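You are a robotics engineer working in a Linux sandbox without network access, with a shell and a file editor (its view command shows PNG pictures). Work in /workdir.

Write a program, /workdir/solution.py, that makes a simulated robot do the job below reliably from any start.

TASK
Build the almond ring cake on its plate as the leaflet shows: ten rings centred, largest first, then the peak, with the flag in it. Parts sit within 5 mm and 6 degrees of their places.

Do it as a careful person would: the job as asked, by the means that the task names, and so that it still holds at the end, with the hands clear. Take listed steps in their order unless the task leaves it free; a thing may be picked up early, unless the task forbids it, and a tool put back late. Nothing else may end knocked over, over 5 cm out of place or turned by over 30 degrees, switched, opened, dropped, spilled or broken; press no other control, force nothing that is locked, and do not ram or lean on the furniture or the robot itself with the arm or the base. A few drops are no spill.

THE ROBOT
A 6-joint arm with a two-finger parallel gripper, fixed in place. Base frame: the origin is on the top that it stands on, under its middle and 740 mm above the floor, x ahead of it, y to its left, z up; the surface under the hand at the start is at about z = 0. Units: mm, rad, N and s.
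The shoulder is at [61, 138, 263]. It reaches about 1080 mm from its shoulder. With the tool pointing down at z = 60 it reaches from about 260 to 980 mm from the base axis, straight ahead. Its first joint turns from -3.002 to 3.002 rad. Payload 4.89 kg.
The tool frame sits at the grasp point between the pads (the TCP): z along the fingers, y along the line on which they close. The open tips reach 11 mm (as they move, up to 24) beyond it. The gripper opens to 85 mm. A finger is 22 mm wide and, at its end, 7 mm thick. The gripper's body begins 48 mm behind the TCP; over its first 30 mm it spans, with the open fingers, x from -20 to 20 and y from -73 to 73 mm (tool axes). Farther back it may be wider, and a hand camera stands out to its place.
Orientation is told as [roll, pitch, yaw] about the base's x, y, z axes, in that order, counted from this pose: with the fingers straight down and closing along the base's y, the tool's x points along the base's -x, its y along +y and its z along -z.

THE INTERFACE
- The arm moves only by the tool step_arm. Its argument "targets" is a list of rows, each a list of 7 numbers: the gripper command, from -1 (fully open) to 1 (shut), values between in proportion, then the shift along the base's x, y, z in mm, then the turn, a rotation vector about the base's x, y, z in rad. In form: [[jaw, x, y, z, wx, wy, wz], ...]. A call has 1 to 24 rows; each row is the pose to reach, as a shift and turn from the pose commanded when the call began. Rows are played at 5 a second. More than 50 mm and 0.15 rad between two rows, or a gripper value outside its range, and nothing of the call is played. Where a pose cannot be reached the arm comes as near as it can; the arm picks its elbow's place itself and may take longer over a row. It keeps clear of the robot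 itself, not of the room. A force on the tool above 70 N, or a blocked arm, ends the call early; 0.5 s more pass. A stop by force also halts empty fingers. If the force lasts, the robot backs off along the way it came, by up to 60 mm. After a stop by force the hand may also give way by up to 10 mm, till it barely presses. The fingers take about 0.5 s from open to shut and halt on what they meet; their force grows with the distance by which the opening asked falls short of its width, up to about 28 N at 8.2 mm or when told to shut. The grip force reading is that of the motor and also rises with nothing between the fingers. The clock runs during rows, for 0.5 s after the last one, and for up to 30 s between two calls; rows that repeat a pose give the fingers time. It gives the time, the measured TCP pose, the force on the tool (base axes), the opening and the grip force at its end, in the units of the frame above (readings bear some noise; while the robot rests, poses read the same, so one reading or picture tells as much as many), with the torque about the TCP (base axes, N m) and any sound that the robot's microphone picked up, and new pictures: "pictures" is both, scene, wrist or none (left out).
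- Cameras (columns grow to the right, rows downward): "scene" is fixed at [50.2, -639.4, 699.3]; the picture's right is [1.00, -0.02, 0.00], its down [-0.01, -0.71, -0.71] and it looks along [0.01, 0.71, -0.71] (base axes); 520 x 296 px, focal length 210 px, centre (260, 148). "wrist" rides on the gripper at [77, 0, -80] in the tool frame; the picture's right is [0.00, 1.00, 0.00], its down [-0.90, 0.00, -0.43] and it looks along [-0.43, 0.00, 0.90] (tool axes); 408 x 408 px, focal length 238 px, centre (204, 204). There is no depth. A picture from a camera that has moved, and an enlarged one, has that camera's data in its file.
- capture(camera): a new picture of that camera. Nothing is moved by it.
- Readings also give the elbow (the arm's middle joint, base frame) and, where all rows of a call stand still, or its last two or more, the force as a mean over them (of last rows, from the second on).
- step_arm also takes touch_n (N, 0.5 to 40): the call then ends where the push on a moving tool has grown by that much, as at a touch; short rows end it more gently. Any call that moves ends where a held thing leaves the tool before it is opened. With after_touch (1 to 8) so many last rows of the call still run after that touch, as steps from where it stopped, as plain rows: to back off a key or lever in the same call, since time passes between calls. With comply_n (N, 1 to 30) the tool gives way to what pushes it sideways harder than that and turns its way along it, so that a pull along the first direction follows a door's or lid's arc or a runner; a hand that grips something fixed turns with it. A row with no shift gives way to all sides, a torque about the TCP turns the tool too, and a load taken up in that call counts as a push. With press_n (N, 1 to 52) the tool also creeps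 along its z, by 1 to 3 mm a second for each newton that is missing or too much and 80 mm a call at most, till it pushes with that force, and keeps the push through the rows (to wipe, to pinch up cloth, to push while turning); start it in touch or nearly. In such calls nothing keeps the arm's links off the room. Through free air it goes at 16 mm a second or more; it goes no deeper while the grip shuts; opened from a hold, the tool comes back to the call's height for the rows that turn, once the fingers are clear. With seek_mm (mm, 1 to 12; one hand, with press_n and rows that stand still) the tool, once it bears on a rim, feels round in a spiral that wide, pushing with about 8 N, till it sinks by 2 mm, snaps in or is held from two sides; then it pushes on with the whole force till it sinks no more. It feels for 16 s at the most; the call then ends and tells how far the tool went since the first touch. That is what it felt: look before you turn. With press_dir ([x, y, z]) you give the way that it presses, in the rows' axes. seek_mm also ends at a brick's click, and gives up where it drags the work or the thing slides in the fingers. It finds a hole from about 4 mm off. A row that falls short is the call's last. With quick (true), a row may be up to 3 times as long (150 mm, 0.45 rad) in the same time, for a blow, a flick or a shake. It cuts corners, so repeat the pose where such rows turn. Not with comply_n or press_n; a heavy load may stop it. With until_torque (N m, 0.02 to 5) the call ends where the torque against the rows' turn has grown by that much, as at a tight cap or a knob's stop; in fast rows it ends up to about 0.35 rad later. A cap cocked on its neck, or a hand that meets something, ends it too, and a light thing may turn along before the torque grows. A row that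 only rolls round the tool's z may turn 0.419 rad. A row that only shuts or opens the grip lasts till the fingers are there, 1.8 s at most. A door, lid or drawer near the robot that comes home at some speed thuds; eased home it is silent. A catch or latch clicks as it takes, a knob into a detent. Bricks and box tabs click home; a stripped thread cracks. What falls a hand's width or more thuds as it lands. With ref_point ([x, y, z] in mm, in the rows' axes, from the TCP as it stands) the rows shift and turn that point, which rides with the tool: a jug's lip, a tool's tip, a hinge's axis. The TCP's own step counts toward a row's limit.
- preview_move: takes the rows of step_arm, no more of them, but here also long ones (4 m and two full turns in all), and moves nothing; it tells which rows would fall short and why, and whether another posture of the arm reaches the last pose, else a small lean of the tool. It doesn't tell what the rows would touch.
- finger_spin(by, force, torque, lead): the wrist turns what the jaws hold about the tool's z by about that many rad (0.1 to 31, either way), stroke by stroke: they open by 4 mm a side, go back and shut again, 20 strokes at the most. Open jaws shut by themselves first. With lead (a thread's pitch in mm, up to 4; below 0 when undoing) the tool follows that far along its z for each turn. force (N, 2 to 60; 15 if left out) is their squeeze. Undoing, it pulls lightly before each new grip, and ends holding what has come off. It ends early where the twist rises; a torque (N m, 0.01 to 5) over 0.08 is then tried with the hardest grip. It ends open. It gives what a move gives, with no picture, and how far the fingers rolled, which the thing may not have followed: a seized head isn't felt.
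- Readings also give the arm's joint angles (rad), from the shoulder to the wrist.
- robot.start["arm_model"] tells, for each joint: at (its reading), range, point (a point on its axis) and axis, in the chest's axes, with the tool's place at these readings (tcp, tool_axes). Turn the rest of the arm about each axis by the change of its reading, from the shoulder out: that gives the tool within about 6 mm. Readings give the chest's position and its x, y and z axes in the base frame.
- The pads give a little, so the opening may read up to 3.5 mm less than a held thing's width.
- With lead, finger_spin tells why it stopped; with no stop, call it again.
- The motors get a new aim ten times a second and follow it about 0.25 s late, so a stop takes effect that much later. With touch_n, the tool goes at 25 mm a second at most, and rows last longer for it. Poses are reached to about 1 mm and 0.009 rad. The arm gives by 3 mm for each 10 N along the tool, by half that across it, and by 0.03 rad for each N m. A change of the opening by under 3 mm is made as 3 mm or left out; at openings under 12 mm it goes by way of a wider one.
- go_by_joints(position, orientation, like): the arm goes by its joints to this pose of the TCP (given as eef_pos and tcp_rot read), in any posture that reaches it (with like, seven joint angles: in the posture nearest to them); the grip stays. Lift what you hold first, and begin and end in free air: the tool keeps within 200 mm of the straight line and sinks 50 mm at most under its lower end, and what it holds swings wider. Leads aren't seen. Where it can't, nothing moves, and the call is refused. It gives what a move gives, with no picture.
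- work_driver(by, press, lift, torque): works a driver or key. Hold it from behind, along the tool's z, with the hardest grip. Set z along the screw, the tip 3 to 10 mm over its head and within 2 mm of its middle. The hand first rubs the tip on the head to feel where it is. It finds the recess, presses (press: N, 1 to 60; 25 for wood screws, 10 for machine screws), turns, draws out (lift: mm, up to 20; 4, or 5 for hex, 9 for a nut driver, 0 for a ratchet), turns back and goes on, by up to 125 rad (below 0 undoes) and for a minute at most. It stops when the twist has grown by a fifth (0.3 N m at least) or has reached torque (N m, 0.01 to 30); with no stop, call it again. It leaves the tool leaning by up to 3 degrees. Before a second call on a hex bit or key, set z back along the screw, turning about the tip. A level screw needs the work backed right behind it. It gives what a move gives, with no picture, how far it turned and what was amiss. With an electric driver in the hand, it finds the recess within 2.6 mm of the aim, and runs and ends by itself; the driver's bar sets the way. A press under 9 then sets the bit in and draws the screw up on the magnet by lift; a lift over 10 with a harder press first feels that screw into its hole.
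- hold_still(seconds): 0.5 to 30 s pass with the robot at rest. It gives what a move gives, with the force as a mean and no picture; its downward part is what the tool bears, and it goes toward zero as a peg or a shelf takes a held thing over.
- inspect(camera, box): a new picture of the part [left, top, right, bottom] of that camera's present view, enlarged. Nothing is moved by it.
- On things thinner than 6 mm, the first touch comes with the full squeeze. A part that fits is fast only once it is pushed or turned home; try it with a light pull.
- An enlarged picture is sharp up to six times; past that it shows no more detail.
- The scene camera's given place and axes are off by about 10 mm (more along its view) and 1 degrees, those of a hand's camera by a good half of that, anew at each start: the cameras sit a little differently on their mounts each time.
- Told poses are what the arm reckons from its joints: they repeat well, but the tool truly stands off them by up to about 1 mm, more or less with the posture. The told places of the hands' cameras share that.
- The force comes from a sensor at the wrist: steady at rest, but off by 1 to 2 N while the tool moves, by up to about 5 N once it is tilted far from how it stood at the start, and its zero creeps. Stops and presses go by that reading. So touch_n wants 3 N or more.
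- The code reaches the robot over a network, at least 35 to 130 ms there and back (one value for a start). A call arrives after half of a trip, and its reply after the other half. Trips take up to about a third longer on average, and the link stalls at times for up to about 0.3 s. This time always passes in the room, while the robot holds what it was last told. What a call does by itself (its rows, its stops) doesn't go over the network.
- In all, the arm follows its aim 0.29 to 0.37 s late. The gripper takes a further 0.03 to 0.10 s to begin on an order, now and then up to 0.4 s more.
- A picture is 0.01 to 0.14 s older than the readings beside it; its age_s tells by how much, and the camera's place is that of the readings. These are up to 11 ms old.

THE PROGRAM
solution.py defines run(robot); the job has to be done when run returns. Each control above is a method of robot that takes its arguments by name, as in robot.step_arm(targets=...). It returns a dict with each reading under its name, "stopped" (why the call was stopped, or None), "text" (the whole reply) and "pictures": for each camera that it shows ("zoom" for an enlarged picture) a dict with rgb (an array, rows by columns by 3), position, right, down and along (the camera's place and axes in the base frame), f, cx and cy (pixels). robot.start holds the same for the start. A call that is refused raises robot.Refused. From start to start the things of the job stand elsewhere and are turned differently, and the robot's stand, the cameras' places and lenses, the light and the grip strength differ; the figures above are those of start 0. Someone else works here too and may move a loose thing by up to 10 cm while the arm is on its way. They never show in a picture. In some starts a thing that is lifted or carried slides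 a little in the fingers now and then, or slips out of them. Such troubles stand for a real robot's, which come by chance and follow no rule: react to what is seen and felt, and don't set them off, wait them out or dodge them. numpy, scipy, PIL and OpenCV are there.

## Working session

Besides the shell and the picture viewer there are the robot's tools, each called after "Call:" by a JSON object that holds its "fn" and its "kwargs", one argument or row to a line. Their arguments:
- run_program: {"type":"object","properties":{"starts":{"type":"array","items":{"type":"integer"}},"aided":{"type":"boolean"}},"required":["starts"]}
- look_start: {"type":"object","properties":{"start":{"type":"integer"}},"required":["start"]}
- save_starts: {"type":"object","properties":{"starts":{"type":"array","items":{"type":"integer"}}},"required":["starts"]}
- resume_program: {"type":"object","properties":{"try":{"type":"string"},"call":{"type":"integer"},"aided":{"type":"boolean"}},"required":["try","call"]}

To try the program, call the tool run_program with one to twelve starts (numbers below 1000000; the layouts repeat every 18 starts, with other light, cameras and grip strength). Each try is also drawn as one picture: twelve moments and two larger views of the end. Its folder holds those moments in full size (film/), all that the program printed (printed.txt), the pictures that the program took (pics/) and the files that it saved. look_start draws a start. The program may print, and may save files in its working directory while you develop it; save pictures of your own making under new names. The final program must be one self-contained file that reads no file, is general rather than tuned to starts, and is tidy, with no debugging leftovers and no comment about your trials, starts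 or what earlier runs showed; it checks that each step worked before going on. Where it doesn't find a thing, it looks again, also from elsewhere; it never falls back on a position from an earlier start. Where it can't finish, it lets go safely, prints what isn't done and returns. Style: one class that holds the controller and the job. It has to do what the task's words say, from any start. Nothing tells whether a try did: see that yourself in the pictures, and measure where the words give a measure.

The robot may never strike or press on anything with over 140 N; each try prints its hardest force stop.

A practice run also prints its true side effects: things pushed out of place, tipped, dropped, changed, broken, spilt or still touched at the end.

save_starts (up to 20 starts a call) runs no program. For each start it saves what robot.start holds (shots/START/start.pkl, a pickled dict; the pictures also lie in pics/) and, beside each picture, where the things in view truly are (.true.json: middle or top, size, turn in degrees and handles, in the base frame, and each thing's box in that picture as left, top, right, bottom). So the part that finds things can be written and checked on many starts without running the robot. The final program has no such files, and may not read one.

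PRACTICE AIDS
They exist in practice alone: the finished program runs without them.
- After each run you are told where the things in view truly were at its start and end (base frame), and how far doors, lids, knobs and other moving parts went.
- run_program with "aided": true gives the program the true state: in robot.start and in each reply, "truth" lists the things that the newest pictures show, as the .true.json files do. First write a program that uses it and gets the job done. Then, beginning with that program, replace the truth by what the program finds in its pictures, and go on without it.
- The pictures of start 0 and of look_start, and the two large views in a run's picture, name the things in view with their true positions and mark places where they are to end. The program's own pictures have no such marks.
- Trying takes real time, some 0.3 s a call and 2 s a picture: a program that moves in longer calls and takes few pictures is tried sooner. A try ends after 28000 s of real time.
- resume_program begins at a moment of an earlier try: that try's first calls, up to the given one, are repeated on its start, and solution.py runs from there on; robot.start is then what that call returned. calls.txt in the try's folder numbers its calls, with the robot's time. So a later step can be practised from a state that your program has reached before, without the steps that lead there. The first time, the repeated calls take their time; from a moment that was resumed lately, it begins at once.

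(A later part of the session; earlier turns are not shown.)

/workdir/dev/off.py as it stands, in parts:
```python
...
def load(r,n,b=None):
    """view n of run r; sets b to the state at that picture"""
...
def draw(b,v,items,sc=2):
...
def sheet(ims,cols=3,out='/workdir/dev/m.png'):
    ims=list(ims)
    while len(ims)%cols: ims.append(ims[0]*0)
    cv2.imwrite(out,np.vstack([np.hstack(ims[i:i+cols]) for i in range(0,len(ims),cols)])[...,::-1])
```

Call:
{"fn": "run_program", "kwargs": {
  "starts": [21,28,29,32],
  "aided": true
}}

```text
start 21: the program ran to its end; ended at 623 s after 252 calls; force stops 0; side effects: none; picture: runs/031_start21/film.png
truly, at the start (base frame, mm): footed cake plate middle [557.0, 7.0, 15.0], turned 39.0 degrees; almond ring middle [368.0, -384.0, 16.0], turned 92.0 degrees; almond ring middle [935.0, 194.0, 16.0], turned -161.0 degrees; almond ring middle [185.0, -277.0, 14.0], turned -61.0 degrees; almond ring middle [541.0, -278.0, 16.0], turned -80.0 degrees; almond ring middle [834.0, 33.0, 16.0], turned -107.0 degrees; almond ring middle [827.0, 307.0, 16.0], turned 40.0 degrees; almond ring middle [780.0, 168.0, 16.0], turned 40.0 degrees; almond ring middle [408.0, -188.0, 16.0], turned 45.0 degrees; almond ring middle [362.0, -70.0, 16.0], turned 59.0 degrees; almond ring middle [720.0, 102.0, 16.0], turned 50.0 degrees; almond peak middle [696.0, 202.0, 21.0], turned -54.0 degrees; cake flag middle [699.0, 121.0, 22.0], turned -14.0 degrees; ring cake leaflet middle [385.0, 199.0, 133.0], turned 50.0 degrees; left cooling board middle [391.0, -241.0, 4.0], turned 45.0 degrees
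truly, at the end (base frame, mm): footed cake plate middle [558.0, 8.0, 15.0], turned 39.0 degrees; almond ring middle [529.0, -132.0, 14.0], turned 98.0 degrees; almond ring middle [935.0, 194.0, 16.0], turned -161.0 degrees; almond ring middle [185.0, -277.0, 14.0], turned -61.0 degrees; almond ring middle [541.0, -278.0, 16.0], turned -80.0 degrees; almond ring middle [834.0, 33.0, 16.0], turned -107.0 degrees; almond ring middle [827.0, 307.0, 16.0], turned 40.0 degrees; almond ring middle [780.0, 168.0, 16.0], turned 40.0 degrees; almond ring middle [408.0, -188.0, 16.0], turned 45.0 degrees; almond ring middle [362.0, -70.0, 16.0], turned 59.0 degrees; almond ring middle [720.0, 102.0, 16.0], turned 50.0 degrees; almond peak middle [696.0, 202.0, 21.0], turned -54.0 degrees; cake flag middle [699.0, 121.0, 22.0], turned -14.0 degrees; ring cake leaflet middle [385.0, 200.0, 133.0], turned 50.0 degrees
p26 c78] look 140 mm ring n26 share 0.72/572 [ 529.6 -132.    13.8] t5.7 err[ 0.6  0.  -0.2] T5 seat-off [-15.5 -62.4   0. ]
[167s p26 c78]   close look FAILED 140 mm ring
[184s p30 c86] look 140 mm ring n32 share 0.63/354 [940.3 195.8  -1.1] t10.0 err[411.3 327.8 -15.1] T5 seat-off 
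[184s p30 c86]   close look FAILED 140 mm ring
[241s p39 c106] look 140 mm ring n52 share 0.57/336 [932.1 192.7  -3.5] t20.9 err[403.1 324.7 -17.5] T5 seat-off 
[241s p39 c106]   close look FAILED 140 mm ring
[300s p48 c127] look 140 mm ring n40 share 0.62/328 [941.7 196.1   1.5] t8.1 err[412.7 328.1 -12.5] T5 seat-off 
[300s p48 c127]   close look FAILED 140 mm ring
[358s p57 c147] look 140 mm ring n38 share 0.61/331 [941.4 195.4   2. ] t8.1 err[412.4 327.4 -12. ] T5 seat-off 
[381s p61 c156] inspect 0 -> 0 
[381s p61 c156]    offs 
[390s p63 c160] look 140 mm ring n38 share 0.61/328 [941.6 195.5   2. ] t8.2 err[412.6 327.5 -12. ] T5 seat-off 
[390s p63 c160]   close look FAILED 140 mm ring
[403s p67 c168] look 140 mm ring n38 share 0.59/348 [931.4 197.1  -0.8] t14.6 err[402.4 329.1 -14.8] T5 seat-off 
[403s p67 c168]   close look FAILED 140 mm ring
[458s p76 c188] look 140 mm ring n41 share 0.57/294 [931.7 192.7  -2.5] t20.1 err[402.7 324.7 -16.5] T5 seat-off 
[458s p76 c188]   close look FAILED 140 mm ring
[516s p85 c209] look 140 mm ring n42 share 0.61/328 [941.5 195.9   1.8] t7.7 err[412.5 327.9 -12.2] T5 seat-off 
[516s p85 c209]   close look FAILED 140 mm ring
[574s p94 c230] look 140 mm ring n37 share 0.59/330 [940.3 192.9   1.3] t11.4 err[411.3 324.9 -12.7] T5 seat-off 
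[574s p94 c230]   close look FAILED 140 mm ring
  File "solution.py", line 1609, in advance
    super().advance()
    ~~~~~~~~~~~~~~~^^
  File "solution.py", line 1416, in advance
    self.locate(part)
    ~~~~~~~~~~~^^^^^^
  File "solution.py", line 1126, in locate
    raise LookupError(f"the {part.name} is not to be found")
LookupError: the 140 mm ring is not to be found

Stopped: the 140 mm ring is not to be found.
[574s p94 c231] shift leaflet -72 [432.3 250.4 133. ] 50.0 limit -3.14
[620s p98 c250] shifted [385.7 195.9 133. ] 50.0 limit -0.72 true [385.0, 200.0, 133.0] 50.0 0
Not done: 140 mm ring, 130 mm ring, 120 mm ring, 110 mm ring, 100 mm ring, 90 mm ring, 80 mm ring, 70 mm ring, 60 mm ring, 50 mm ring, peak, flag.
[622s p98 c251] END level 0 cpu 108
TRUE off/z/tilt 143/-24/5 420/-38/0 469/-56/6 287/-70/0 277/-86/0 402/-102/0 274/-118/0 247/-134/0 211/-150/0 187/-166/0 238/-182/0 172/-207/92

start 28: the program ran to its end; ended at 889 s after 416 calls; force stops 0; side effects: none; picture: runs/031_start28/film.png
truly, at the start (base frame, mm): footed cake plate middle [561.0, 34.0, 15.0], turned 47.0 degrees; almond ring middle [358.0, -426.0, 15.0], turned -25.0 degrees; almond ring middle [937.0, 188.0, 16.0], turned 135.0 degrees; almond ring middle [219.0, -261.0, 16.0], turned 176.0 degrees; almond ring middle [564.0, -318.0, 16.0], turned 25.0 degrees; almond ring middle [823.0, 46.0, 16.0], turned -107.0 degrees; almond ring middle [818.0, 297.0, 16.0], turned -156.0 degrees; almond ring middle [774.0, 174.0, 16.0], turned 45.0 degrees; almond ring middle [443.0, -242.0, 16.0], turned -61.0 degrees; almond ring middle [357.0, -129.0, 16.0], turned 142.0 degrees; almond ring middle [684.0, 120.0, 16.0], turned 29.0 degrees; almond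 peak middle [719.0, 229.0, 21.0], turned 100.0 degrees; cake flag middle [661.0, 187.0, 42.0], turned 45.0 degrees; ring cake leaflet middle [372.0, 160.0, 133.0], turned 42.0 degrees; left cooling board middle [419.0, -242.0, 4.0], turned 43.0 degrees
truly, at the end (base frame, mm): footed cake plate middle [561.0, 34.0, 15.0], turned 47.0 degrees; almond ring middle [561.0, 34.0, 38.0], turned 15.0 degrees; almond ring middle [562.0, 35.0, 54.0], turned 75.0 degrees; almond ring middle [561.0, 34.0, 70.0], turned -152.0 degrees; almond ring middle [562.0, 35.0, 86.0], turned 45.0 degrees; almond ring middle [562.0, 34.0, 102.0], turned -106.0 degrees; almond ring middle [562.0, 34.0, 118.0], turned -175.0 degrees; almond ring middle [561.0, 35.0, 134.0], turned 35.0 degrees; almond ring middle [561.0, 34.0, 150.0], turned -31.0 degrees; almond ring middle [561.0, 34.0, 166.0], turned 171.0 degrees; almond ring middle [561.0, 34.0, 182.0], turned -21.0 degrees; almond peak middle [561.0, 34.0, 203.0], turned 84.0 degrees; cake flag middle [576.0, 34.0, 229.0], turned -2.0 degrees; ring cake leaflet middle [375.0, 159.0, 133.0], turned 42.0 degrees
.7  33.9 203.7] t0.3 err[-0.3 -0.1 -1.3] T0
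[663s p115 c319] look 50 mm ring n1 share 0.88/150 [560.8  33.9 181.1] t0.0 err[-0.2 -0.1 -0.9] T0 seat-off [-0.3 -0.3 -0.5]
[671s p117 c323] look peak n35 share 0.79/176 [718.9 228.5  19.5] t2.0 err[-0.1 -0.5 -1.5] T0 seat-off 
[671s p117 c323]   grip peak cost 0.3 angles [8.  0.  0.1 7. ] room 28
[677s p118 c326]   lower left 0.0 [0.  0.4 0.2] F [0.2, -0.1, 1.3] 
[682s p118 c329]   squeeze w38.0 asked 34.0 35.6 4.8 calls 3
[688s p119 c332]   hold same n1 share 0.96/48 [624.5 143.3  51.2] t0.5 err[-0.5  0.3 -0.8] T1 | was 0.4 err[-0.9 -0.1 -0.6] T1 F 4.4
[692s p120 c334]   hover same 0.89/278 [561.2  34.  224.1] t0.1 err[ 0.2 -0.  -0.9] T0
[709s p123 c342] look peak n1 share 0.90/110 [561.1  33.9 201.9] t0.1 err[-0.9 -0.1 -1.1] T0 seat-off [-0.  -0.3 -0.2]
[731s p127 c352] look flag n14 share 0.71/443 [660.8 187.   41.2] t0.9 err[-0.2 -0.  -0.8] T0 seat-off 
[731s p127 c352]   holder None
[731s p127 c352]   grip flag cost 0.7 angles [ 4.1  0.  -0.  41.4] room 20
[739s p127 c354]   lower left 0.0 [ 0.4 -0.2 -0.1] F [0.2, -0.6, 1.0] 
[740s p127 c355]   squeeze w13.0 asked 7.0 12.7 16.7 calls 1
[742s p128 c357]   hold edge-on [660.7 186.3  73.2] t0.7 err[-0.3 -0.7 -0.8] T0
[747s p129 c359]   mouth True [0.5 0. ] headroom 1.5
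[780s p133 c371] look flag n1 share 0.89/225 [576.8  32.  227.8] t5.8 err[-0.2 -0.  -0.2] T5 seat-off [ 0.7 -0.9  0.9]
[780s p133 c371]   peak [560.6  33.5 201.6] t0.0 err[-0.4 -0.5 -1.4] T0 off [-0.5 -0.7 -0.5] bead [ 1.3 -0.1 33.4]
[780s p133 c371]   grip flag cost 1.7 angles [-11.7   0.   -0.    5.9] room 20
[787s p133 c373]   lower left 0.0 [-0.1 -0.6 -0.1] F [-0.1, -0.7, 0.9] 
[789s p133 c374]   squeeze w13.0 asked 7.0 12.7 15.3 calls 1
[817s p137 c385] look flag n1 share 0.88/226 [575.5  33.6 228.3] t3.1 err[-0.5 -0.4 -0.7] T2 seat-off [-0.4 -0.1  0.7]
[817s p137 c385]   peak [560.7  34.1 201.6] t0.0 err[-0.3  0.1 -1.4] T0 off [-0.5 -0.  -0.5] bead [ 0.1 -0.1 33.2]
[840s p141 c394] inspect 12 -> 12 0.93/268 0.89/100 0.40/72 0.73/64 0.57/68 0.60/67 0.49/92 0.62/87 0.65/85 0.57/87 0.50/92 0.71/248
[840s p141 c394]    offs 0.1 0.8 0.5 0.5 0.3 0.5 0.4 0.1 0.2 0.4 0.4 0.6
[840s p141 c395] shift leaflet -99 [446.7 221.8 133. ] 42.5 limit -3.14 true [447.0, 226.0, 133.0] 42.0 0
[887s p145 c414] shifted [374.  155.7 133. ] 42.5 limit -0.68 true [375.0, 159.0, 133.0] 42.0 0
[889s p145 c415] END level 12 cpu 33
TRUE off/z/tilt 0/0/0 1/0/0 0/0/0 1/0/0 1/0/0 1/0/0 1/0/0 0/0/0 0/0/0 0/0/0 0/0/0 1/0/2

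start 29: the program ran to its end; ended at 810 s after 387 calls; force stops 0; side effects: none; picture: runs/031_start29/film.png
truly, at the start (base frame, mm): footed cake plate middle [601.0, 50.0, 15.0], turned 45.0 degrees; almond ring middle [414.0, -372.0, 16.0], turned -43.0 degrees; almond ring middle [964.0, 203.0, 16.0], turned 46.0 degrees; almond ring middle [323.0, -192.0, 16.0], turned 43.0 degrees; almond ring middle [621.0, -252.0, 16.0], turned 174.0 degrees; almond ring middle [871.0, 57.0, 16.0], turned 131.0 degrees; almond ring middle [826.0, 379.0, 16.0], turned 137.0 degrees; almond ring middle [894.0, 302.0, 16.0], turned -47.0 degrees; almond ring middle [449.0, -141.0, 16.0], turned 97.0 degrees; almond ring middle [433.0, 2.0, 16.0], turned -40.0 degrees; almond ring middle [704.0, 184.0, 16.0], turned -16.0 degrees; almond peak middle [791.0, 281.0, 21.0], turned -65.0 degrees; cake flag middle [639.0, 227.0, 12.0], turned 155.0 degrees; ring cake leaflet middle [373.0, 191.0, 133.0], turned 48.0 degrees; right cooling board middle [838.0, 210.0, 14.0], turned 46.0 degrees
truly, at the end (base frame, mm): footed cake plate middle [601.0, 50.0, 15.0], turned 45.0 degrees; almond ring middle [600.0, 49.0, 38.0], turned 7.0 degrees; almond ring middle [600.0, 49.0, 54.0], turned 15.0 degrees; almond ring middle [600.0, 51.0, 70.0], turned 63.0 degrees; almond ring middle [602.0, 49.0, 86.0], turned -165.0 degrees; almond ring middle [601.0, 50.0, 102.0], turned 121.0 degrees; almond ring middle [601.0, 50.0, 118.0], turned 116.0 degrees; almond ring middle [601.0, 49.0, 134.0], turned -107.0 degrees; almond ring middle [601.0, 50.0, 150.0], turned 118.0 degrees; almond ring middle [601.0, 49.0, 166.0], turned -39.0 degrees; almond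 ring middle [601.0, 50.0, 182.0], turned -26.0 degrees; almond peak middle [600.0, 51.0, 203.0], turned -86.0 degrees; cake flag middle [597.0, 38.0, 229.0], turned -103.0 degrees; ring cake leaflet middle [372.0, 193.0, 133.0], turned 47.0 degrees
2  11.3] t92.5 err[-0.2  0.2 -0.7] T94 seat-off 
[604s p109 c301]   holder [22.5  3. ]
[604s p109 c301]   grip flag cost 6.3 angles [   3.    -6.9    9.2 -127.3] room 32
[615s p110 c305]   lower left 0.0 [0.5 0.  0.3] F [0.4, 0.9, 0.5] 
[617s p110 c306]   squeeze w13.0 asked 7.0 12.7 16.8 calls 1
[619s p111 c308]   hold SLID [ 1.3  0.4 -0.3] 1deg n1 share 0.82/110 [641.7 228.6  44.1] t91.4 err[-0.3  0.6  0.1] T92 | was 92.4 err[-1.5  0.4 -1. ] T92 F 16.6
[632s p112 c312]   hold SLID [ 0.4  0.4 -0.4] 1deg n1 share 0.88/110 [ 607.5 -258.6   35.2] t89.1 err[-0.5  0.4  1.2] T90 | was 90.1 err[-0.8  0.   0.2] T90 F 17.1
[644s p114 c318] look flag n1 share 1.00/254 [ 606.7 -259.7   11.9] t88.8 err[-0.3  0.3 -0.1] T90 seat-off 
[644s p114 c318]   holder [ 50.3 471.3]
[644s p114 c318]   grip flag cost 0.0 angles [-36.9   0.   -0.   -2.7] room 44
[650s p115 c321]   lower left 0.0 [-0.  -0.1 -0.5] F [-0.1, 0.8, 0.3] 
[652s p115 c322]   squeeze w13.0 asked 7.0 12.7 17.8 calls 1
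[656s p116 c325]   hold SLID [ 1.2 -0.2 -1.5] 1deg n1 share 0.99/97 [ 624.6 -102.9   46.2] t89.9 err[-1.4  1.1  1.2] T91 | was 89.1 err[-0.2  0.4 -0.9] T91 F 17.5
[665s p117 c328]   hover same 0.96/666 [587.2  44.8 258.4] t0.2 err[ 0.2 -1.2  1.4] T1
[665s p117 c328]   mouth True [ 0.5 -0.5] headroom 7.0
[695s p121 c340] look flag n37 share 0.86/290 [596.9  32.8 227.8] t5.6 err[-1.1 -0.2 -0.2] T6 seat-off [-0.4 -2.4  0.2]
[695s p121 c340]   peak [600.   49.2 202.4] t0.0 err[-1.   0.2 -0.6] T0 off [-0.6 -0.5 -0.3] bead [ 1.8  0.6 32.6]
[695s p121 c340]   grip flag cost 2.2 angles [ -9.3   0.   -0.  -93.7] room 20
[707s p121 c343]   lower left 0.0 [ 0.6 -0.3  0.3] F [-0.2, 0.5, 0.2] 
[709s p121 c344]   squeeze w13.0 asked 7.0 12.7 17.7 calls 1
[740s p125 c356] look flag n1 share 0.82/337 [596.9  37.1 228.6] t0.9 err[-0.1 -0.9 -0.4] T0 seat-off [-0.4  1.4 -0.4]
[740s p125 c356]   peak [600.1  50.6 202.3] t0.0 err[ 0.1 -0.4 -0.7] T0 off [-0.5  0.9 -0.4] bead [-0.5  0.1 32. ]
[762s p129 c365] inspect 12 -> 12 0.87/382 0.89/99 0.56/71 0.60/63 0.63/67 0.61/66 0.52/89 0.58/86 0.60/85 0.60/89 0.50/101 0.85/253
[762s p129 c365]    offs 0.6 0.8 1.0 0.7 0.2 0.3 1.2 1.1 0.5 0.1 1.4 1.9
[762s p129 c366] shift leaflet -81 [429.3 250.8 133. ] 47.5 limit -3.14 true [427.0, 251.0, 133.0] 47.0 0
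[808s p133 c385] shifted [375.  191.8 133. ] 47.5 limit -0.63 true [372.0, 193.0, 133.0] 47.0 0
[810s p133 c386] END level 12 cpu 30
TRUE off/z/tilt 1/0/0 1/0/0 1/0/0 1/0/0 0/0/0 0/0/0 1/0/0 0/0/0 1/0/0 0/0/0 1/0/0 2/0/0

start 32: the program ran to its end; ended at 833 s after 409 calls; force stops 0; side effects: none; picture: runs/031_start32/film.png
truly, at the start (base frame, mm): footed cake plate middle [555.0, 19.0, 15.0], turned 46.0 degrees; almond ring middle [409.0, -426.0, 15.0], turned -37.0 degrees; almond ring middle [975.0, 155.0, 16.0], turned 12.0 degrees; almond ring middle [226.0, -275.0, 15.0], turned -148.0 degrees; almond ring middle [560.0, -270.0, 16.0], turned -164.0 degrees; almond ring middle [825.0, 19.0, 16.0], turned 45.0 degrees; almond ring middle [835.0, 270.0, 16.0], turned -34.0 degrees; almond ring middle [774.0, 174.0, 16.0], turned 45.0 degrees; almond ring middle [462.0, -129.0, 16.0], turned 152.0 degrees; almond ring middle [342.0, -76.0, 16.0], turned 41.0 degrees; almond ring middle [694.0, 115.0, 16.0], turned -105.0 degrees; almond peak middle [711.0, 251.0, 21.0], turned 45.0 degrees; cake flag middle [661.0, 187.0, 42.0], turned 45.0 degrees; ring cake leaflet middle [375.0, 168.0, 133.0], turned 47.0 degrees
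truly, at the end (base frame, mm): footed cake plate middle [555.0, 19.0, 15.0], turned 46.0 degrees; almond ring middle [556.0, 18.0, 38.0], turned -26.0 degrees; almond ring middle [554.0, 19.0, 54.0], turned -79.0 degrees; almond ring middle [553.0, 20.0, 70.0], turned -119.0 degrees; almond ring middle [553.0, 19.0, 86.0], turned -146.0 degrees; almond ring middle [555.0, 19.0, 102.0], turned 44.0 degrees; almond ring middle [555.0, 19.0, 118.0], turned -53.0 degrees; almond ring middle [555.0, 19.0, 134.0], turned 35.0 degrees; almond ring middle [555.0, 18.0, 150.0], turned -177.0 degrees; almond ring middle [555.0, 18.0, 166.0], turned 72.0 degrees; almond ring middle [555.0, 18.0, 182.0], turned -136.0 degrees; almond peak middle [555.0, 19.0, 203.0], turned 4.0 degrees; cake flag middle [569.0, 17.0, 229.0], turned -7.0 degrees; ring cake leaflet middle [378.0, 164.0, 133.0], turned 47.0 degrees
5.9] t0.3 err[ 0.6 -0.9 -0.1] T0 seat-off 
[619s p106 c312]   grip 50 mm ring cost 0.3 angles [-1.7 -0.  -0.3 91.7] room 38
[626s p107 c315]   lower left 0.0 [ 0.1 -0.1 -0.2] F [-0.2, -0.4, -0.2] 
[628s p107 c316]   squeeze w50.0 asked 46.6 48.5 5.7 calls 1
[630s p108 c318]   hold same n19 share 0.76/108 [694.4 113.7  48.7] t0.9 err[ 0.4 -1.3  1.7] T0 | was 0.4 err[ 0.4 -0.9  0.1] T0 F 6.0
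[634s p109 c320]   hover same 0.93/437 [554.9  17.8 204.6] t0.3 err[-0.1 -0.2 -0.4] T1
[650s p112 c328] look 50 mm ring n1 share 0.98/150 [555.6  17.2 182.2] t0.0 err[ 0.6 -0.8  0.2] T0 seat-off [ 0.5 -0.9 -0.1]
[658s p114 c332] look peak n35 share 0.78/176 [711.1 250.6  20.6] t1.9 err[ 0.1 -0.4 -0.4] T0 seat-off 
[658s p114 c332]   grip peak cost 0.3 angles [ 9.9  0.2  0.1 20.1] room 30
[664s p115 c335]   lower left 0.0 [ 0.3  0.  -0.1] F [0.1, -0.7, -0.7] 
[665s p115 c336]   squeeze w38.0 asked 34.6 35.9 5.6 calls 1
[672s p116 c339]   hold same n1 share 0.88/50 [588.  139.6  52.5] t1.9 err[ 1.  -0.4 -0.5] T2 | was 0.6 err[ 0.5 -0.6 -0.7] T2 F 5.2
[676s p117 c341]   hover same 0.73/310 [555.1  18.  225.2] t0.1 err[ 0.1  0.  -0.8] T3
[692s p120 c349] look peak n1 share 0.93/108 [555.   17.7 202.7] t0.0 err[ 0.  -1.3 -0.3] T0 seat-off [-0.1 -0.4 -0. ]
[714s p124 c359] look flag n14 share 0.73/447 [660.9 186.6  42.3] t0.7 err[-0.1 -0.4  0.3] T0 seat-off 
[714s p124 c359]   holder None
[714s p124 c359]   grip flag cost 0.7 angles [ 4.1  0.  -0.  41.1] room 20
[722s p124 c361]   lower left 0.0 [ 0.5 -0.2 -0.1] F [0.0, -0.4, -0.8] 
[723s p124 c362]   squeeze w13.0 asked 7.0 12.9 24.8 calls 1
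[725s p125 c364]   hold edge-on [660.2 186.3  74.6] t0.7 err[ 0.2 -0.7 -0.4] T0
[730s p126 c366]   mouth True [-0.5  0. ] headroom 1.5
[762s p130 c378] look flag n1 share 0.91/223 [568.8  16.2 229.1] t0.2 err[-0.2 -0.8  0.1] T0 seat-off [-0.5  0.   0.1]
[762s p130 c378]   peak [555.2  17.9 202.5] t0.0 err[ 0.2 -1.1 -0.5] T0 off [ 0.2 -0.2 -0.3] bead [-0.7  0.2 32.4]
[785s p134 c387] inspect 12 -> 12 0.89/269 0.97/96 0.67/72 0.52/63 0.56/63 0.59/69 0.51/85 0.62/80 0.69/81 0.63/87 0.57/93 0.72/248
[785s p134 c387]    offs 0.6 0.8 1.3 2.1 0.1 0.8 0.1 0.9 1.5 1.3 0.6 0.6
[785s p134 c388] shift leaflet -90 [442.4 229.2 133. ] 47.5 limit -3.14 true [438.0, 230.0, 133.0] 47.0 0
[831s p138 c407] shifted [382.2 163.9 133. ] 47.5 limit -0.79 true [378.0, 164.0, 133.0] 47.0 0
[833s p138 c408] END level 12 cpu 28
TRUE off/z/tilt 1/0/0 1/0/0 2/0/0 2/0/0 0/0/0 0/0/0 0/0/0 1/0/0 1/0/0 1/0/0 0/0/0 0/0/0
```

```bash
cd /workdir; head -16 runs/031_start21/printed.txt | cut -c1-200; cat > dev/t8.py <<'E'
exec(open('/workdir/dev/off.py').read())
ims=[];b=None
for n in (21,22,23,24,25,26):
    b,v=load('031_start21',n,b)
    ims.append(draw(b,v,[(b.parts[0],b.parts[0].pose)],sc=1))
sheet(ims,3)
E
python dev/t8.py
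```

```text
[51s p12 c27] shift leaflet 72 [386.1 195.  133. ] 50.0 limit -0.72 true [385.0, 199.0, 133.0] 50.0 0
[99s p16 c47] shifted [432.3 250.4 133. ] 50.0 limit -3.14 true [432.0, 254.0, 133.0] 50.0 0
[112s p19 c53] survey 14s mount [4.8 5.2 4.4] [-9.9 -9.   2.5] plate [557.5   6.8  14.7] t0.0 err[ 0.5 -0.2 -0.3] T0 leaflet [429.6 252.6   0. ] missing []
[129s p21 c57] look 140 mm ring n1 share 0.88/384 [ 369.2 -383.9   15. ] t0.1 err[ 1.2  0.1 -1. ] T0 seat-off 
[129s p21 c57]   grip 140 mm ring cost 0.0 angles [-74.4   0.   -0.1  -0.6] room 48
[136s p22 c60]   lower left 0.0 [ 0.2  0.3 -0.1] F [-0.1, 0.8, -0.4] 
[145s p22 c67]   squeeze w18.2 asked 17.5 18.8 2.9 calls 7
[150s p23 c70]   hold SLID [ 0.3 -0.3  8.3] 2deg n19 share 0.65/94 [ 512.3 -163.4   38.8] t2.2 err[ 1.3 -0.4 -2.2] T5 | was 0.3 err[ 0.8 -0.8  6.1] T5 F 3.5
[153s p23 c71]   LOST 140 mm ring [490.8, -88.8, 85.4] stopped in row 6: the held thing left the tool; the commanded pose is now the measured one None 16.8
Trying again: the 140 mm ring slipped out of the fingers.
[167s p26 c78] look 140 mm ring n26 share 0.72/572 [ 529.6 -132.    13.8] t5.7 err[ 0.6  0.  -0.2] T5 seat-off [-15.5 -62.4   0. ]
[167s p26 c78]   close look FAILED 140 mm ring
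[184s p30 c86] look 140 mm ring n32 share 0.63/354 [940.3 195.8  -1.1] t10.0 err[411.3 327.8 -15.1] T5 seat-off 
[184s p30 c86]   close look FAILED 140 mm ring
[241s p39 c106] look 140 mm ring n52 share 0.57/336 [932.1 192.7  -3.5] t20.9 err[403.1 324.7 -17.5] T5 seat-off 
[241s p39 c106]   close look FAILED 140 mm ring
```

View /workdir/dev/m.png

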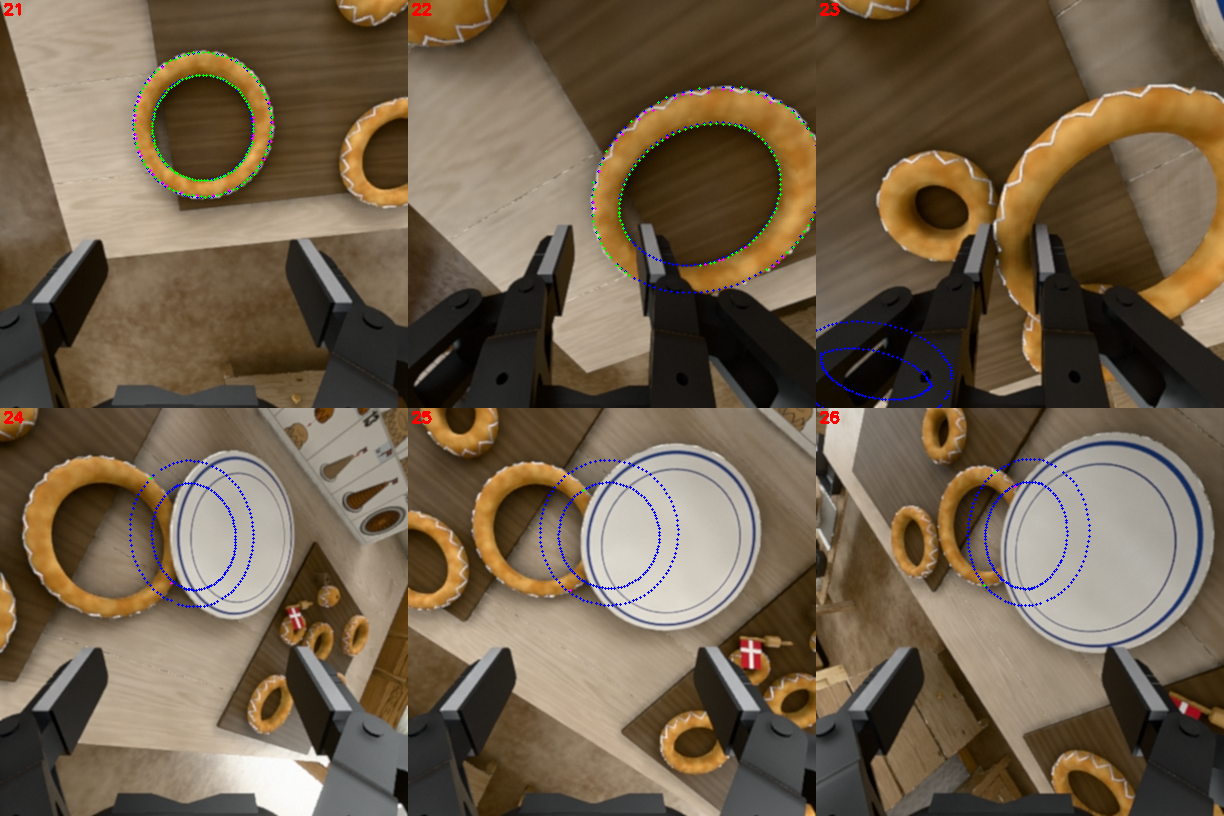

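```bash
cd /workdir; for d in runs/027_start{1,11,12,3,10} runs/031_*; do echo "== $d"; grep "squeeze" $d/printed.txt | head -12 | awk '{printf "%s:%.1f/%.1f/%s(%s) ", $5, substr($5,2)-$7, $8-$7, $9, $11}'; echo; done; grep -n "SLID\|LOST" runs/031_start{28,29,32}/printed.txt | grep -v "1deg" | cut -c1-160
```

```text
== runs/027_start1
w18.2:2.3/0.9/4.3(1) w18.3:2.3/1.9/6.8(1) w18.4:1.4/1.4/6.0(5) w18.6:1.0/0.8/4.4(3) w18.9:2.3/1.8/6.0(1) w19.3:2.3/1.9/6.4(1) w19.8:2.3/2.0/6.0(1) w70.0:3.4/1.4/5.4(1) w60.0:2.9/1.8/5.5(3) w50.0:4.9/1.6/5.7(5) w38.0:3.4/1.9/6.2(1) w13.0:6.0/5.8/23.6(1) 
== runs/027_start11
w18.2:1.5/2.0/5.5(3) w18.3:3.1/2.0/4.8(3) w18.4:2.3/1.8/4.6(1) w18.4:2.3/2.2/6.3(1) w18.6:2.3/1.6/4.6(1) w18.9:2.3/2.1/5.6(1) w19.3:2.3/1.7/5.9(1) w19.8:2.3/2.0/5.3(1) w70.0:4.0/2.2/4.4(3) w60.0:3.4/2.3/4.7(1) w50.0:3.4/1.8/4.7(1) w38.0:4.0/2.3/4.8(3) 
== runs/027_start12
w18.2:2.3/1.7/4.8(1) w18.3:1.2/1.3/6.8(5) w18.4:1.3/1.3/4.5(5) w18.6:1.2/1.0/5.3(3) w18.9:1.6/1.5/5.2(3) w19.3:2.3/1.8/6.1(1) w19.8:1.8/1.6/5.3(3) w70.0:4.6/1.8/4.9(3) w60.0:4.1/1.7/5.3(3) w50.0:7.1/1.1/5.1(7) w38.0:3.4/1.8/5.6(1) w13.0:6.0/5.8/25.9(1) 
== runs/027_start3
w18.2:1.8/2.1/6.5(3) w18.3:2.3/2.7/6.8(1) w18.4:2.3/2.4/6.0(1) w18.4:3.0/2.2/4.9(3) w18.6:2.3/2.4/5.8(1) w18.9:2.3/1.9/5.4(1) w19.3:2.3/1.7/5.2(1) w19.8:2.3/2.5/4.5(1) w70.0:4.9/1.8/4.2(3) w60.0:3.4/1.7/6.6(1) 
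== runs/027_start10
w18.2:2.3/2.1/5.9(1) w18.3:1.4/1.9/4.7(3) w18.4:2.3/2.3/5.6(1) w18.6:2.3/2.1/5.8(1) w18.9:2.3/2.2/5.9(1) w19.3:2.3/1.8/5.9(1) w19.8:2.3/2.1/5.7(1) w70.0:3.4/2.6/4.7(1) w60.0:3.4/2.3/4.5(1) w50.0:4.3/1.1/5.5(3) w38.0:3.4/1.8/4.9(1) 
== runs/031_start21
w18.2:0.7/1.3/2.9(7) 
== runs/031_start28
w18.2:2.3/2.0/6.7(1) w18.3:1.6/2.0/4.9(5) w18.3:1.6/1.8/6.7(3) w18.4:2.3/2.4/6.7(1) w18.6:2.3/1.6/6.8(1) w18.9:2.3/2.1/6.4(1) w19.3:2.3/1.7/5.9(1) w19.8:2.3/2.0/6.6(1) w70.0:3.4/2.3/5.1(1) w60.0:3.4/1.9/5.2(1) w50.0:5.5/1.8/6.5(5) w50.0:4.8/2.4/4.4(3) 
== runs/031_start29
w18.2:2.3/2.8/5.6(1) w18.3:2.3/1.7/4.2(1) w18.4:2.8/2.1/4.8(3) w18.6:2.3/2.2/4.6(1) w18.9:2.3/2.1/4.3(1) w19.3:3.0/2.4/5.5(3) w19.8:2.9/2.6/6.2(3) w70.0:4.1/2.5/4.7(3) w60.0:4.3/2.8/5.8(3) w50.0:3.4/2.3/4.4(1) w38.0:3.4/1.8/4.4(1) w13.0:6.0/5.7/16.8(1) 
== runs/031_start32
w18.2:-0.2/0.5/2.9(7) w18.2:1.5/1.8/6.8(5) w18.3:0.7/1.3/4.3(7) w18.4:1.9/1.6/5.9(5) w18.6:2.4/1.9/6.2(5) w18.9:1.7/1.7/5.1(3) w19.3:2.3/1.9/5.1(1) w19.8:1.9/1.7/5.5(5) w70.0:3.4/2.2/5.7(1) w60.0:3.4/1.5/5.6(1) w50.0:3.4/1.9/5.7(1) w38.0:3.4/1.3/5.6(1) 
runs/031_start28/printed.txt:15:[192s p30 c86]   LOST 130 mm ring [883.8, 202.2, 65.3] stopped in row 6: the held thing left the tool; the commanded pose is now
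runs/031_start28/printed.txt:28:[269s p42 c123]   hold SLID [-2.3 -0.1  0.1] 0deg n1 share 0.91/96 [442.7 -86.2  46.4] t7.4 err[ 0.7 -0.2 -0.6] T8 | was 7.8 err
runs/031_start28/printed.txt:78:[572s p98 c277]   LOST 50 mm ring [570.7, 40.6, 217.4] stopped in row 12: the held thing left the tool; the commanded pose is no
runs/031_start29/printed.txt:15:[190s p31 c85]   hold SLID [-1.2  0.1  5.4] 2deg n19 share 0.87/100 [749.5 136.7  42.1] t1.7 err[-0.5 -0.3  0.1] T5 | was 0.2 er
runs/031_start32/printed.txt:8:[152s p22 c68]   LOST 140 mm ring [450.2, -170.8, 62.0] None None 18.1
runs/031_start32/printed.txt:18:[220s p35 c103]   hover SLID 0.58/952 [555.2  17.7  60.4] t0.1 err[-0.8 -0.3  0.4] T1
runs/031_start32/printed.txt:41:[380s p60 c185]   hold SLID [-3.5 -0.4  2.3] 2deg n1 share 0.86/107 [ 599.2 -141.3   45.2] t2.4 err[ 2.2 -2.3 -2.8] T0 | was 0.3
runs/031_start32/printed.txt:48:[422s p68 c208]   hold SLID [-2.2 -0.1  0. ] 2deg n1 share 0.88/106 [714.4  17.3  47.6] t1.2 err[ 1.4 -0.7 -0.4] T0 | was 0.3 er
```

```bash
cd /workdir; for d in runs/00[1-8]_*; do echo "== $d $(wc -l < $d/printed.txt)"; head -14 $d/printed.txt | cut -c1-160; done 2>/dev/null | head -110
```

```text
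== runs/002_start1 
== runs/003_start0 26
[{'name': 'footed cake plate', 'centre': [650.0, -73.0, 15.0], 'size': [190.0, 190.0, 30.0], 'yaw': 145.0, 'tilt': 0, 'foot_top_z': [0.0, 30.0]}, {'name': 'almo
clock: 2.0
eef_pos: [650.2, -50.4, 349.7]
tcp_rot: [0.0, 0.0, 0.0]
contact_force: [-0.4, 0.5, 0.7]
moment: [-0.08, -0.05, 0.0]
opening: 85.1
gripper_force: 0.1
joint angles: [-0.312, 0.223, 0.0, 1.567, 1.791, 1.571, -0.314]
elbow: [152.0, -22.0, 677.0]
joints allow a turn about the tool's z of: [3.316, -2.618]
chest position: [-0.0, 0.0, 263.0]
chest axes: [[1.0, -0.0001, 0.0], [0.0001, 1.0, 0.0], [0.0, 0.0, 1.0]]
dict_keys(['stopped', 'text', 'clock', 'eef_pos', 'tcp_rot', 'contact_force', 'moment', 'opening', 'gripper_force', 'joint angles', 'elbow', "joints allow a tur
== runs/004_start0 141
pre 11.2 [650.3, -199.9, 32.1] [0.003, -0.001, 1.57] F [-0.7, 0.5, 0.7] M [-0.08, -0.09, 0.02] open 85.1 0.1 None None
STOP stopped in row 9: the force on the tool changed by as much as was asked; the commanded pose now lies on the row's line, as far along as the tool got clock:
eef_pos: [650.2, -199.6, 18.5]
tcp_rot: [0.005, -0.001, 1.569]
contact_force: [-0.6, 0.3, 1.4]
moment: [-0.01, -0.05, 0.0]
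opening: 85.1
gripper_force: 0.3
joint angles: [-0.543, 0.728, 0.0, 1.796, 2.519, 1.573, -2.112]
elbow: [306.1, -140.0, 579.9]
joints allow a turn about the tool's z of: [5.061, -0.873]
chest position: [-0.0, 0.0, 263.0]
chest axes: [[1.0, 0.0, 0.0], [0.0, 1.0, 0.0], [0.0, 0.0, 1.0]]
stopped in row 9: the force on the tool changed by as much as was asked; the commanded pose now lies on the row's line, as far along as the tool got
== runs/005_start0 40
   truth [([408.0, -377.0, 16.0], -41.0, 0, [8.0, 24.0])]
   truth [([408.0, -377.0, 16.0], -41.0, 0, [8.0, 24.0])]
down 10.6 [407.8, -436.6, 33.7] [0.0, 0.0, 0.002] F [-0.7, 0.0, 0.6] M [0.0, -0.11, 0.02] open 40.9 0.1  
close 25 12.2 [407.8, -436.6, 33.7] [0.0, 0.0, 0.002] F [-0.4, -0.5, 0.6] M [0.08, -0.05, 0.01] open 24.8 0.1  
close 22 13.5 [407.8, -436.6, 33.6] [0.0, 0.0, 0.002] F [-0.3, -0.3, 0.6] M [0.03, -0.03, 0.01] open 22.0 0.0  
close 19 14.8 [407.8, -436.7, 33.7] [0.0, 0.0, 0.002] F [0.1, -0.9, 0.7] M [0.05, 0.01, 0.02] open 18.7 0.0  
close 16 16.1 [407.8, -436.7, 33.7] [-0.001, 0.0, 0.002] F [-0.1, -0.6, 0.3] M [0.05, 0.01, 0.02] open 18.0 4.8  
close 13 17.6 [407.8, -436.7, 33.7] [-0.001, 0.0, 0.002] F [0.1, -0.6, 0.8] M [0.01, 0.02, 0.0] open 17.6 14.5  
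close 10 18.9 [407.8, -436.7, 33.8] [-0.001, 0.0, 0.0] F [0.1, -0.5, 0.8] M [0.01, 0.0, 0.0] open 17.3 24.0  
lift 21.3 [408.3, -436.5, 99.8] [-0.003, 0.0, 0.002] F [-0.3, -0.1, -1.6] M [-0.04, -0.04, 0.0] open 17.3 24.0  
   truth [([408.0, -376.0, 82.0], -41.0, 0, [74.0, 90.0])]
over 26.1 [650.1, -132.1, 120.1] [-0.003, 0.0, 0.002] F [-0.4, -0.4, -1.5] M [-0.01, -0.08, 0.0] open 17.3 23.6  
   truth [([650.0, -71.0, 102.0], -41.0, 0, [94.0, 110.0])]
over 28.1 [650.0, -132.2, 70.3] [-0.003, 0.0, 0.002] F [-0.3, 0.1, -0.6] M [-0.07, -0.03, 0.02] open 17.3 23.1  
== runs/006_start0 12
cal0 3.6 [647.5, -73.2, 270.6] [0.0, 0.0, 0.002] F [-0.2, 0.1, 0.7] M [-0.02, -0.02, 0.01] open 85.1 0.1  
cal1 5.4 [695.5, -72.7, 167.9] [0.0, 0.0, 0.002] F [-0.8, -0.2, 0.6] M [0.03, -0.12, 0.01] open 85.1 0.0  
cal2 8.2 [678.5, -37.3, 167.9] [-0.002, 0.0, 0.897] F [-0.1, -0.3, 0.4] M [0.05, -0.02, 0.0] open 85.1 0.1  
cal3 11.1 [639.6, -28.4, 167.7] [-0.005, -0.002, 1.798] F [0.4, -0.4, 0.5] M [0.06, 0.07, 0.01] open 85.1 0.0  
cal4 13.7 [600.2, -35.3, 150.8] [0.003, 0.302, 2.501] F [0.7, -0.4, 0.6] M [0.09, 0.13, -0.02] open 85.1 0.0  
cal5 17.1 [677.5, -1.1, 141.4] [-0.004, 0.431, 1.199] F [-0.3, -1.7, -0.7] M [0.15, -0.04, -0.03] open 85.1 0.0  
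cal6 21.4 [679.7, -88.9, 145.6] [-0.002, 0.429, -0.499] F [-1.1, 0.2, -1.6] M [0.01, -0.09, -0.01] open 85.1 0.1  
cal7 24.4 [657.7, -117.6, 168.2] [-0.002, 0.0, -1.399] F [-0.3, 0.1, -0.2] M [0.0, -0.04, 0.0] open 85.1 0.0  
cal8 27.6 [613.9, -100.1, 168.0] [0.002, 0.002, -2.497] F [0.0, -0.2, -0.1] M [0.02, 0.0, 0.0] open 85.1 0.1  
cal9 31.2 [625.4, -157.1, 145.4] [0.398, 0.201, -1.202] F [-0.1, 1.5, 1.8] M [-0.26, 0.12, -0.06] open 85.1 0.1  
cal10 35.0 [720.1, -19.5, 145.0] [-0.4, 0.199, -0.004] F [-0.5, -1.2, -0.9] M [0.08, -0.07, -0.01] open 85.1 0.1  
cal11 37.5 [636.2, -72.7, 212.1] [-0.002, -0.302, -0.003] F [0.6, 0.6, 1.1] M [-0.06, 0.16, -0.04] open 85.1 0.0  
== runs/007_start0 435
[62s p13 c27] survey 19s mount [-3.   4.   1.9] [ 0.4 -0.2  0.3] plate [649.  -72.9  15. ] t0.0 err[-1.   0.1 -0. ] T0 leaflet [420.1 233.3   0. ] missing []
[81s p15 c32] look 140 mm ring n10 share 0.79/384 [ 407.  -377.2   17. ] t0.5 err[-1.  -0.2  1. ] T0 seat-off 
[81s p15 c32]   grip 140 mm ring cost 0.0 angles [-70.    0.4   0.4   1.5] room 48
[87s p16 c35]   lower left 0.4 F [-0.3, -0.1, 0.4] 
[93s p17 c39]   hold slid 7.7 n19 share 0.85/67 [ 538.5 -213.4   43.8] t1.5 err[ 0.5 -1.4 -4.2] T0 open 17.6
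[97s p18 c41]   hold slid 2.1 n1 share 0.81/69 [648.7 -72.8  52.2] t0.6 err[-0.3 -0.8 -3.8] T2 open 17.6
[99s p19 c43]   hold slid 0.8 n1 share 0.84/69 [649.5 -73.   52.7] t0.5 err[-0.5 -1.  -3.3] T2 open 17.6
[102s p19 c44]   lower left 1.2 F [0.0, -0.4, 0.7] stopped in row 13: the force on the tool
[117s p22 c52] look 140 mm ring n1 share 0.92/576 [647.8 -72.2  38.5] t0.4 err[-1.2 -0.2  0.5] T0 seat-off [-1.3  0.8  0.5]
[126s p24 c56] look 130 mm ring n1 share 0.80/384 [940.8 151.6  16.8] t0.6 err[-1.2 -0.4  0.8] T0 seat-off 
[126s p24 c56]   grip 130 mm ring cost 0.0 angles [ 2.  -0.2  0.6 73.7] room 20
[133s p25 c59]   lower left -0.3 F [-0.3, 0.2, 0.6] 
[139s p26 c63]   hold slid 9.5 n19 share 0.84/68 [785.2  32.3  44.2] t4.1 err[ 0.2  0.3 -3.8] T0 open 18.4
[143s p27 c65]   hold slid 0.8 n1 share 0.89/45 [649.2 -73.7  67.7] t0.8 err[ 0.2 -0.7 -3.3] T4 open 18.4
== runs/008_start0 30
   truth [([555.0, -284.0, 16.0], -117.0, 0, [8.0, 24.0])]
r109 short 2 11.7 [553.9, -329.4, 34.8] [0.002, -0.002, 0.0] F [-0.4, -0.1, 1.1] M [-0.03, -0.08, -0.01] open 18.4 5.0  
   lifted 13.7 [554.1, -329.5, 49.3] [0.0, -0.002, 0.0] F [-0.6, 0.1, -1.2] M [-0.05, -0.1, 0.0] open 18.4 5.4  
[{'name': 'almond ring', 'centre': [555.0, -284.0, 31.0], 'size': [109.0, 109.0, 16.0], 'yaw': -117.0, 'tilt': 0, 'foot_top_z': [23.0, 39.0]}]
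r109 short 5 26.4 [554.1, -329.3, 34.6] [0.002, -0.004, -0.002] F [-0.1, -0.5, 0.5] M [0.07, -0.05, -0.01] open 18.0 12.5  
   lifted 28.4 [554.1, -329.4, 49.3] [0.002, -0.004, -0.002] F [-0.7, -0.2, -1.0] M [0.0, -0.1, 0.0] open 18.0 12.3  
[{'name': 'almond ring', 'centre': [555.0, -284.0, 31.0], 'size': [109.0, 109.0, 16.0], 'yaw': -117.0, 'tilt': 0, 'foot_top_z': [23.0, 39.0]}]
r109 short 12 41.2 [554.1, -329.4, 34.5] [-0.002, 0.003, -0.002] F [0.1, 0.1, 0.9] M [0.04, -0.06, 0.01] open 17.6 27.8  
   lifted 43.1 [554.2, -329.3, 49.4] [-0.003, 0.003, -0.002] F [-0.1, 0.0, -0.5] M [-0.03, -0.01, -0.01] open 17.6 28.0  
[{'name': 'almond ring', 'centre': [554.0, -284.0, 31.0], 'size': [109.0, 109.0, 16.0], 'yaw': -116.0, 'tilt': 0, 'foot_top_z': [23.0, 39.0]}]
   truth [([398.0, -192.0, 16.0], -77.0, 0, [8.0, 24.0])]
r69 short 2 62.1 [397.1, -192.3, 27.8] [0.0, 0.0, -0.004] F [-0.4, 0.2, 2.3] M [0.01, 0.01, 0.03] open 69.7 3.8  
   lifted 64.0 [396.9, -191.9, 41.6] [0.0, 0.0, -0.004] F [-0.3, -0.3, -0.8] M [0.04, -0.04, 0.0] open 69.7 3.3  
[{'name': 'almond ring', 'centre': [398.0, -192.0, 30.0], 'size': [69.0, 69.0, 16.0], 'yaw': -77.0, 'tilt': 0, 'foot_top_z': [22.0, 38.0]}]
```

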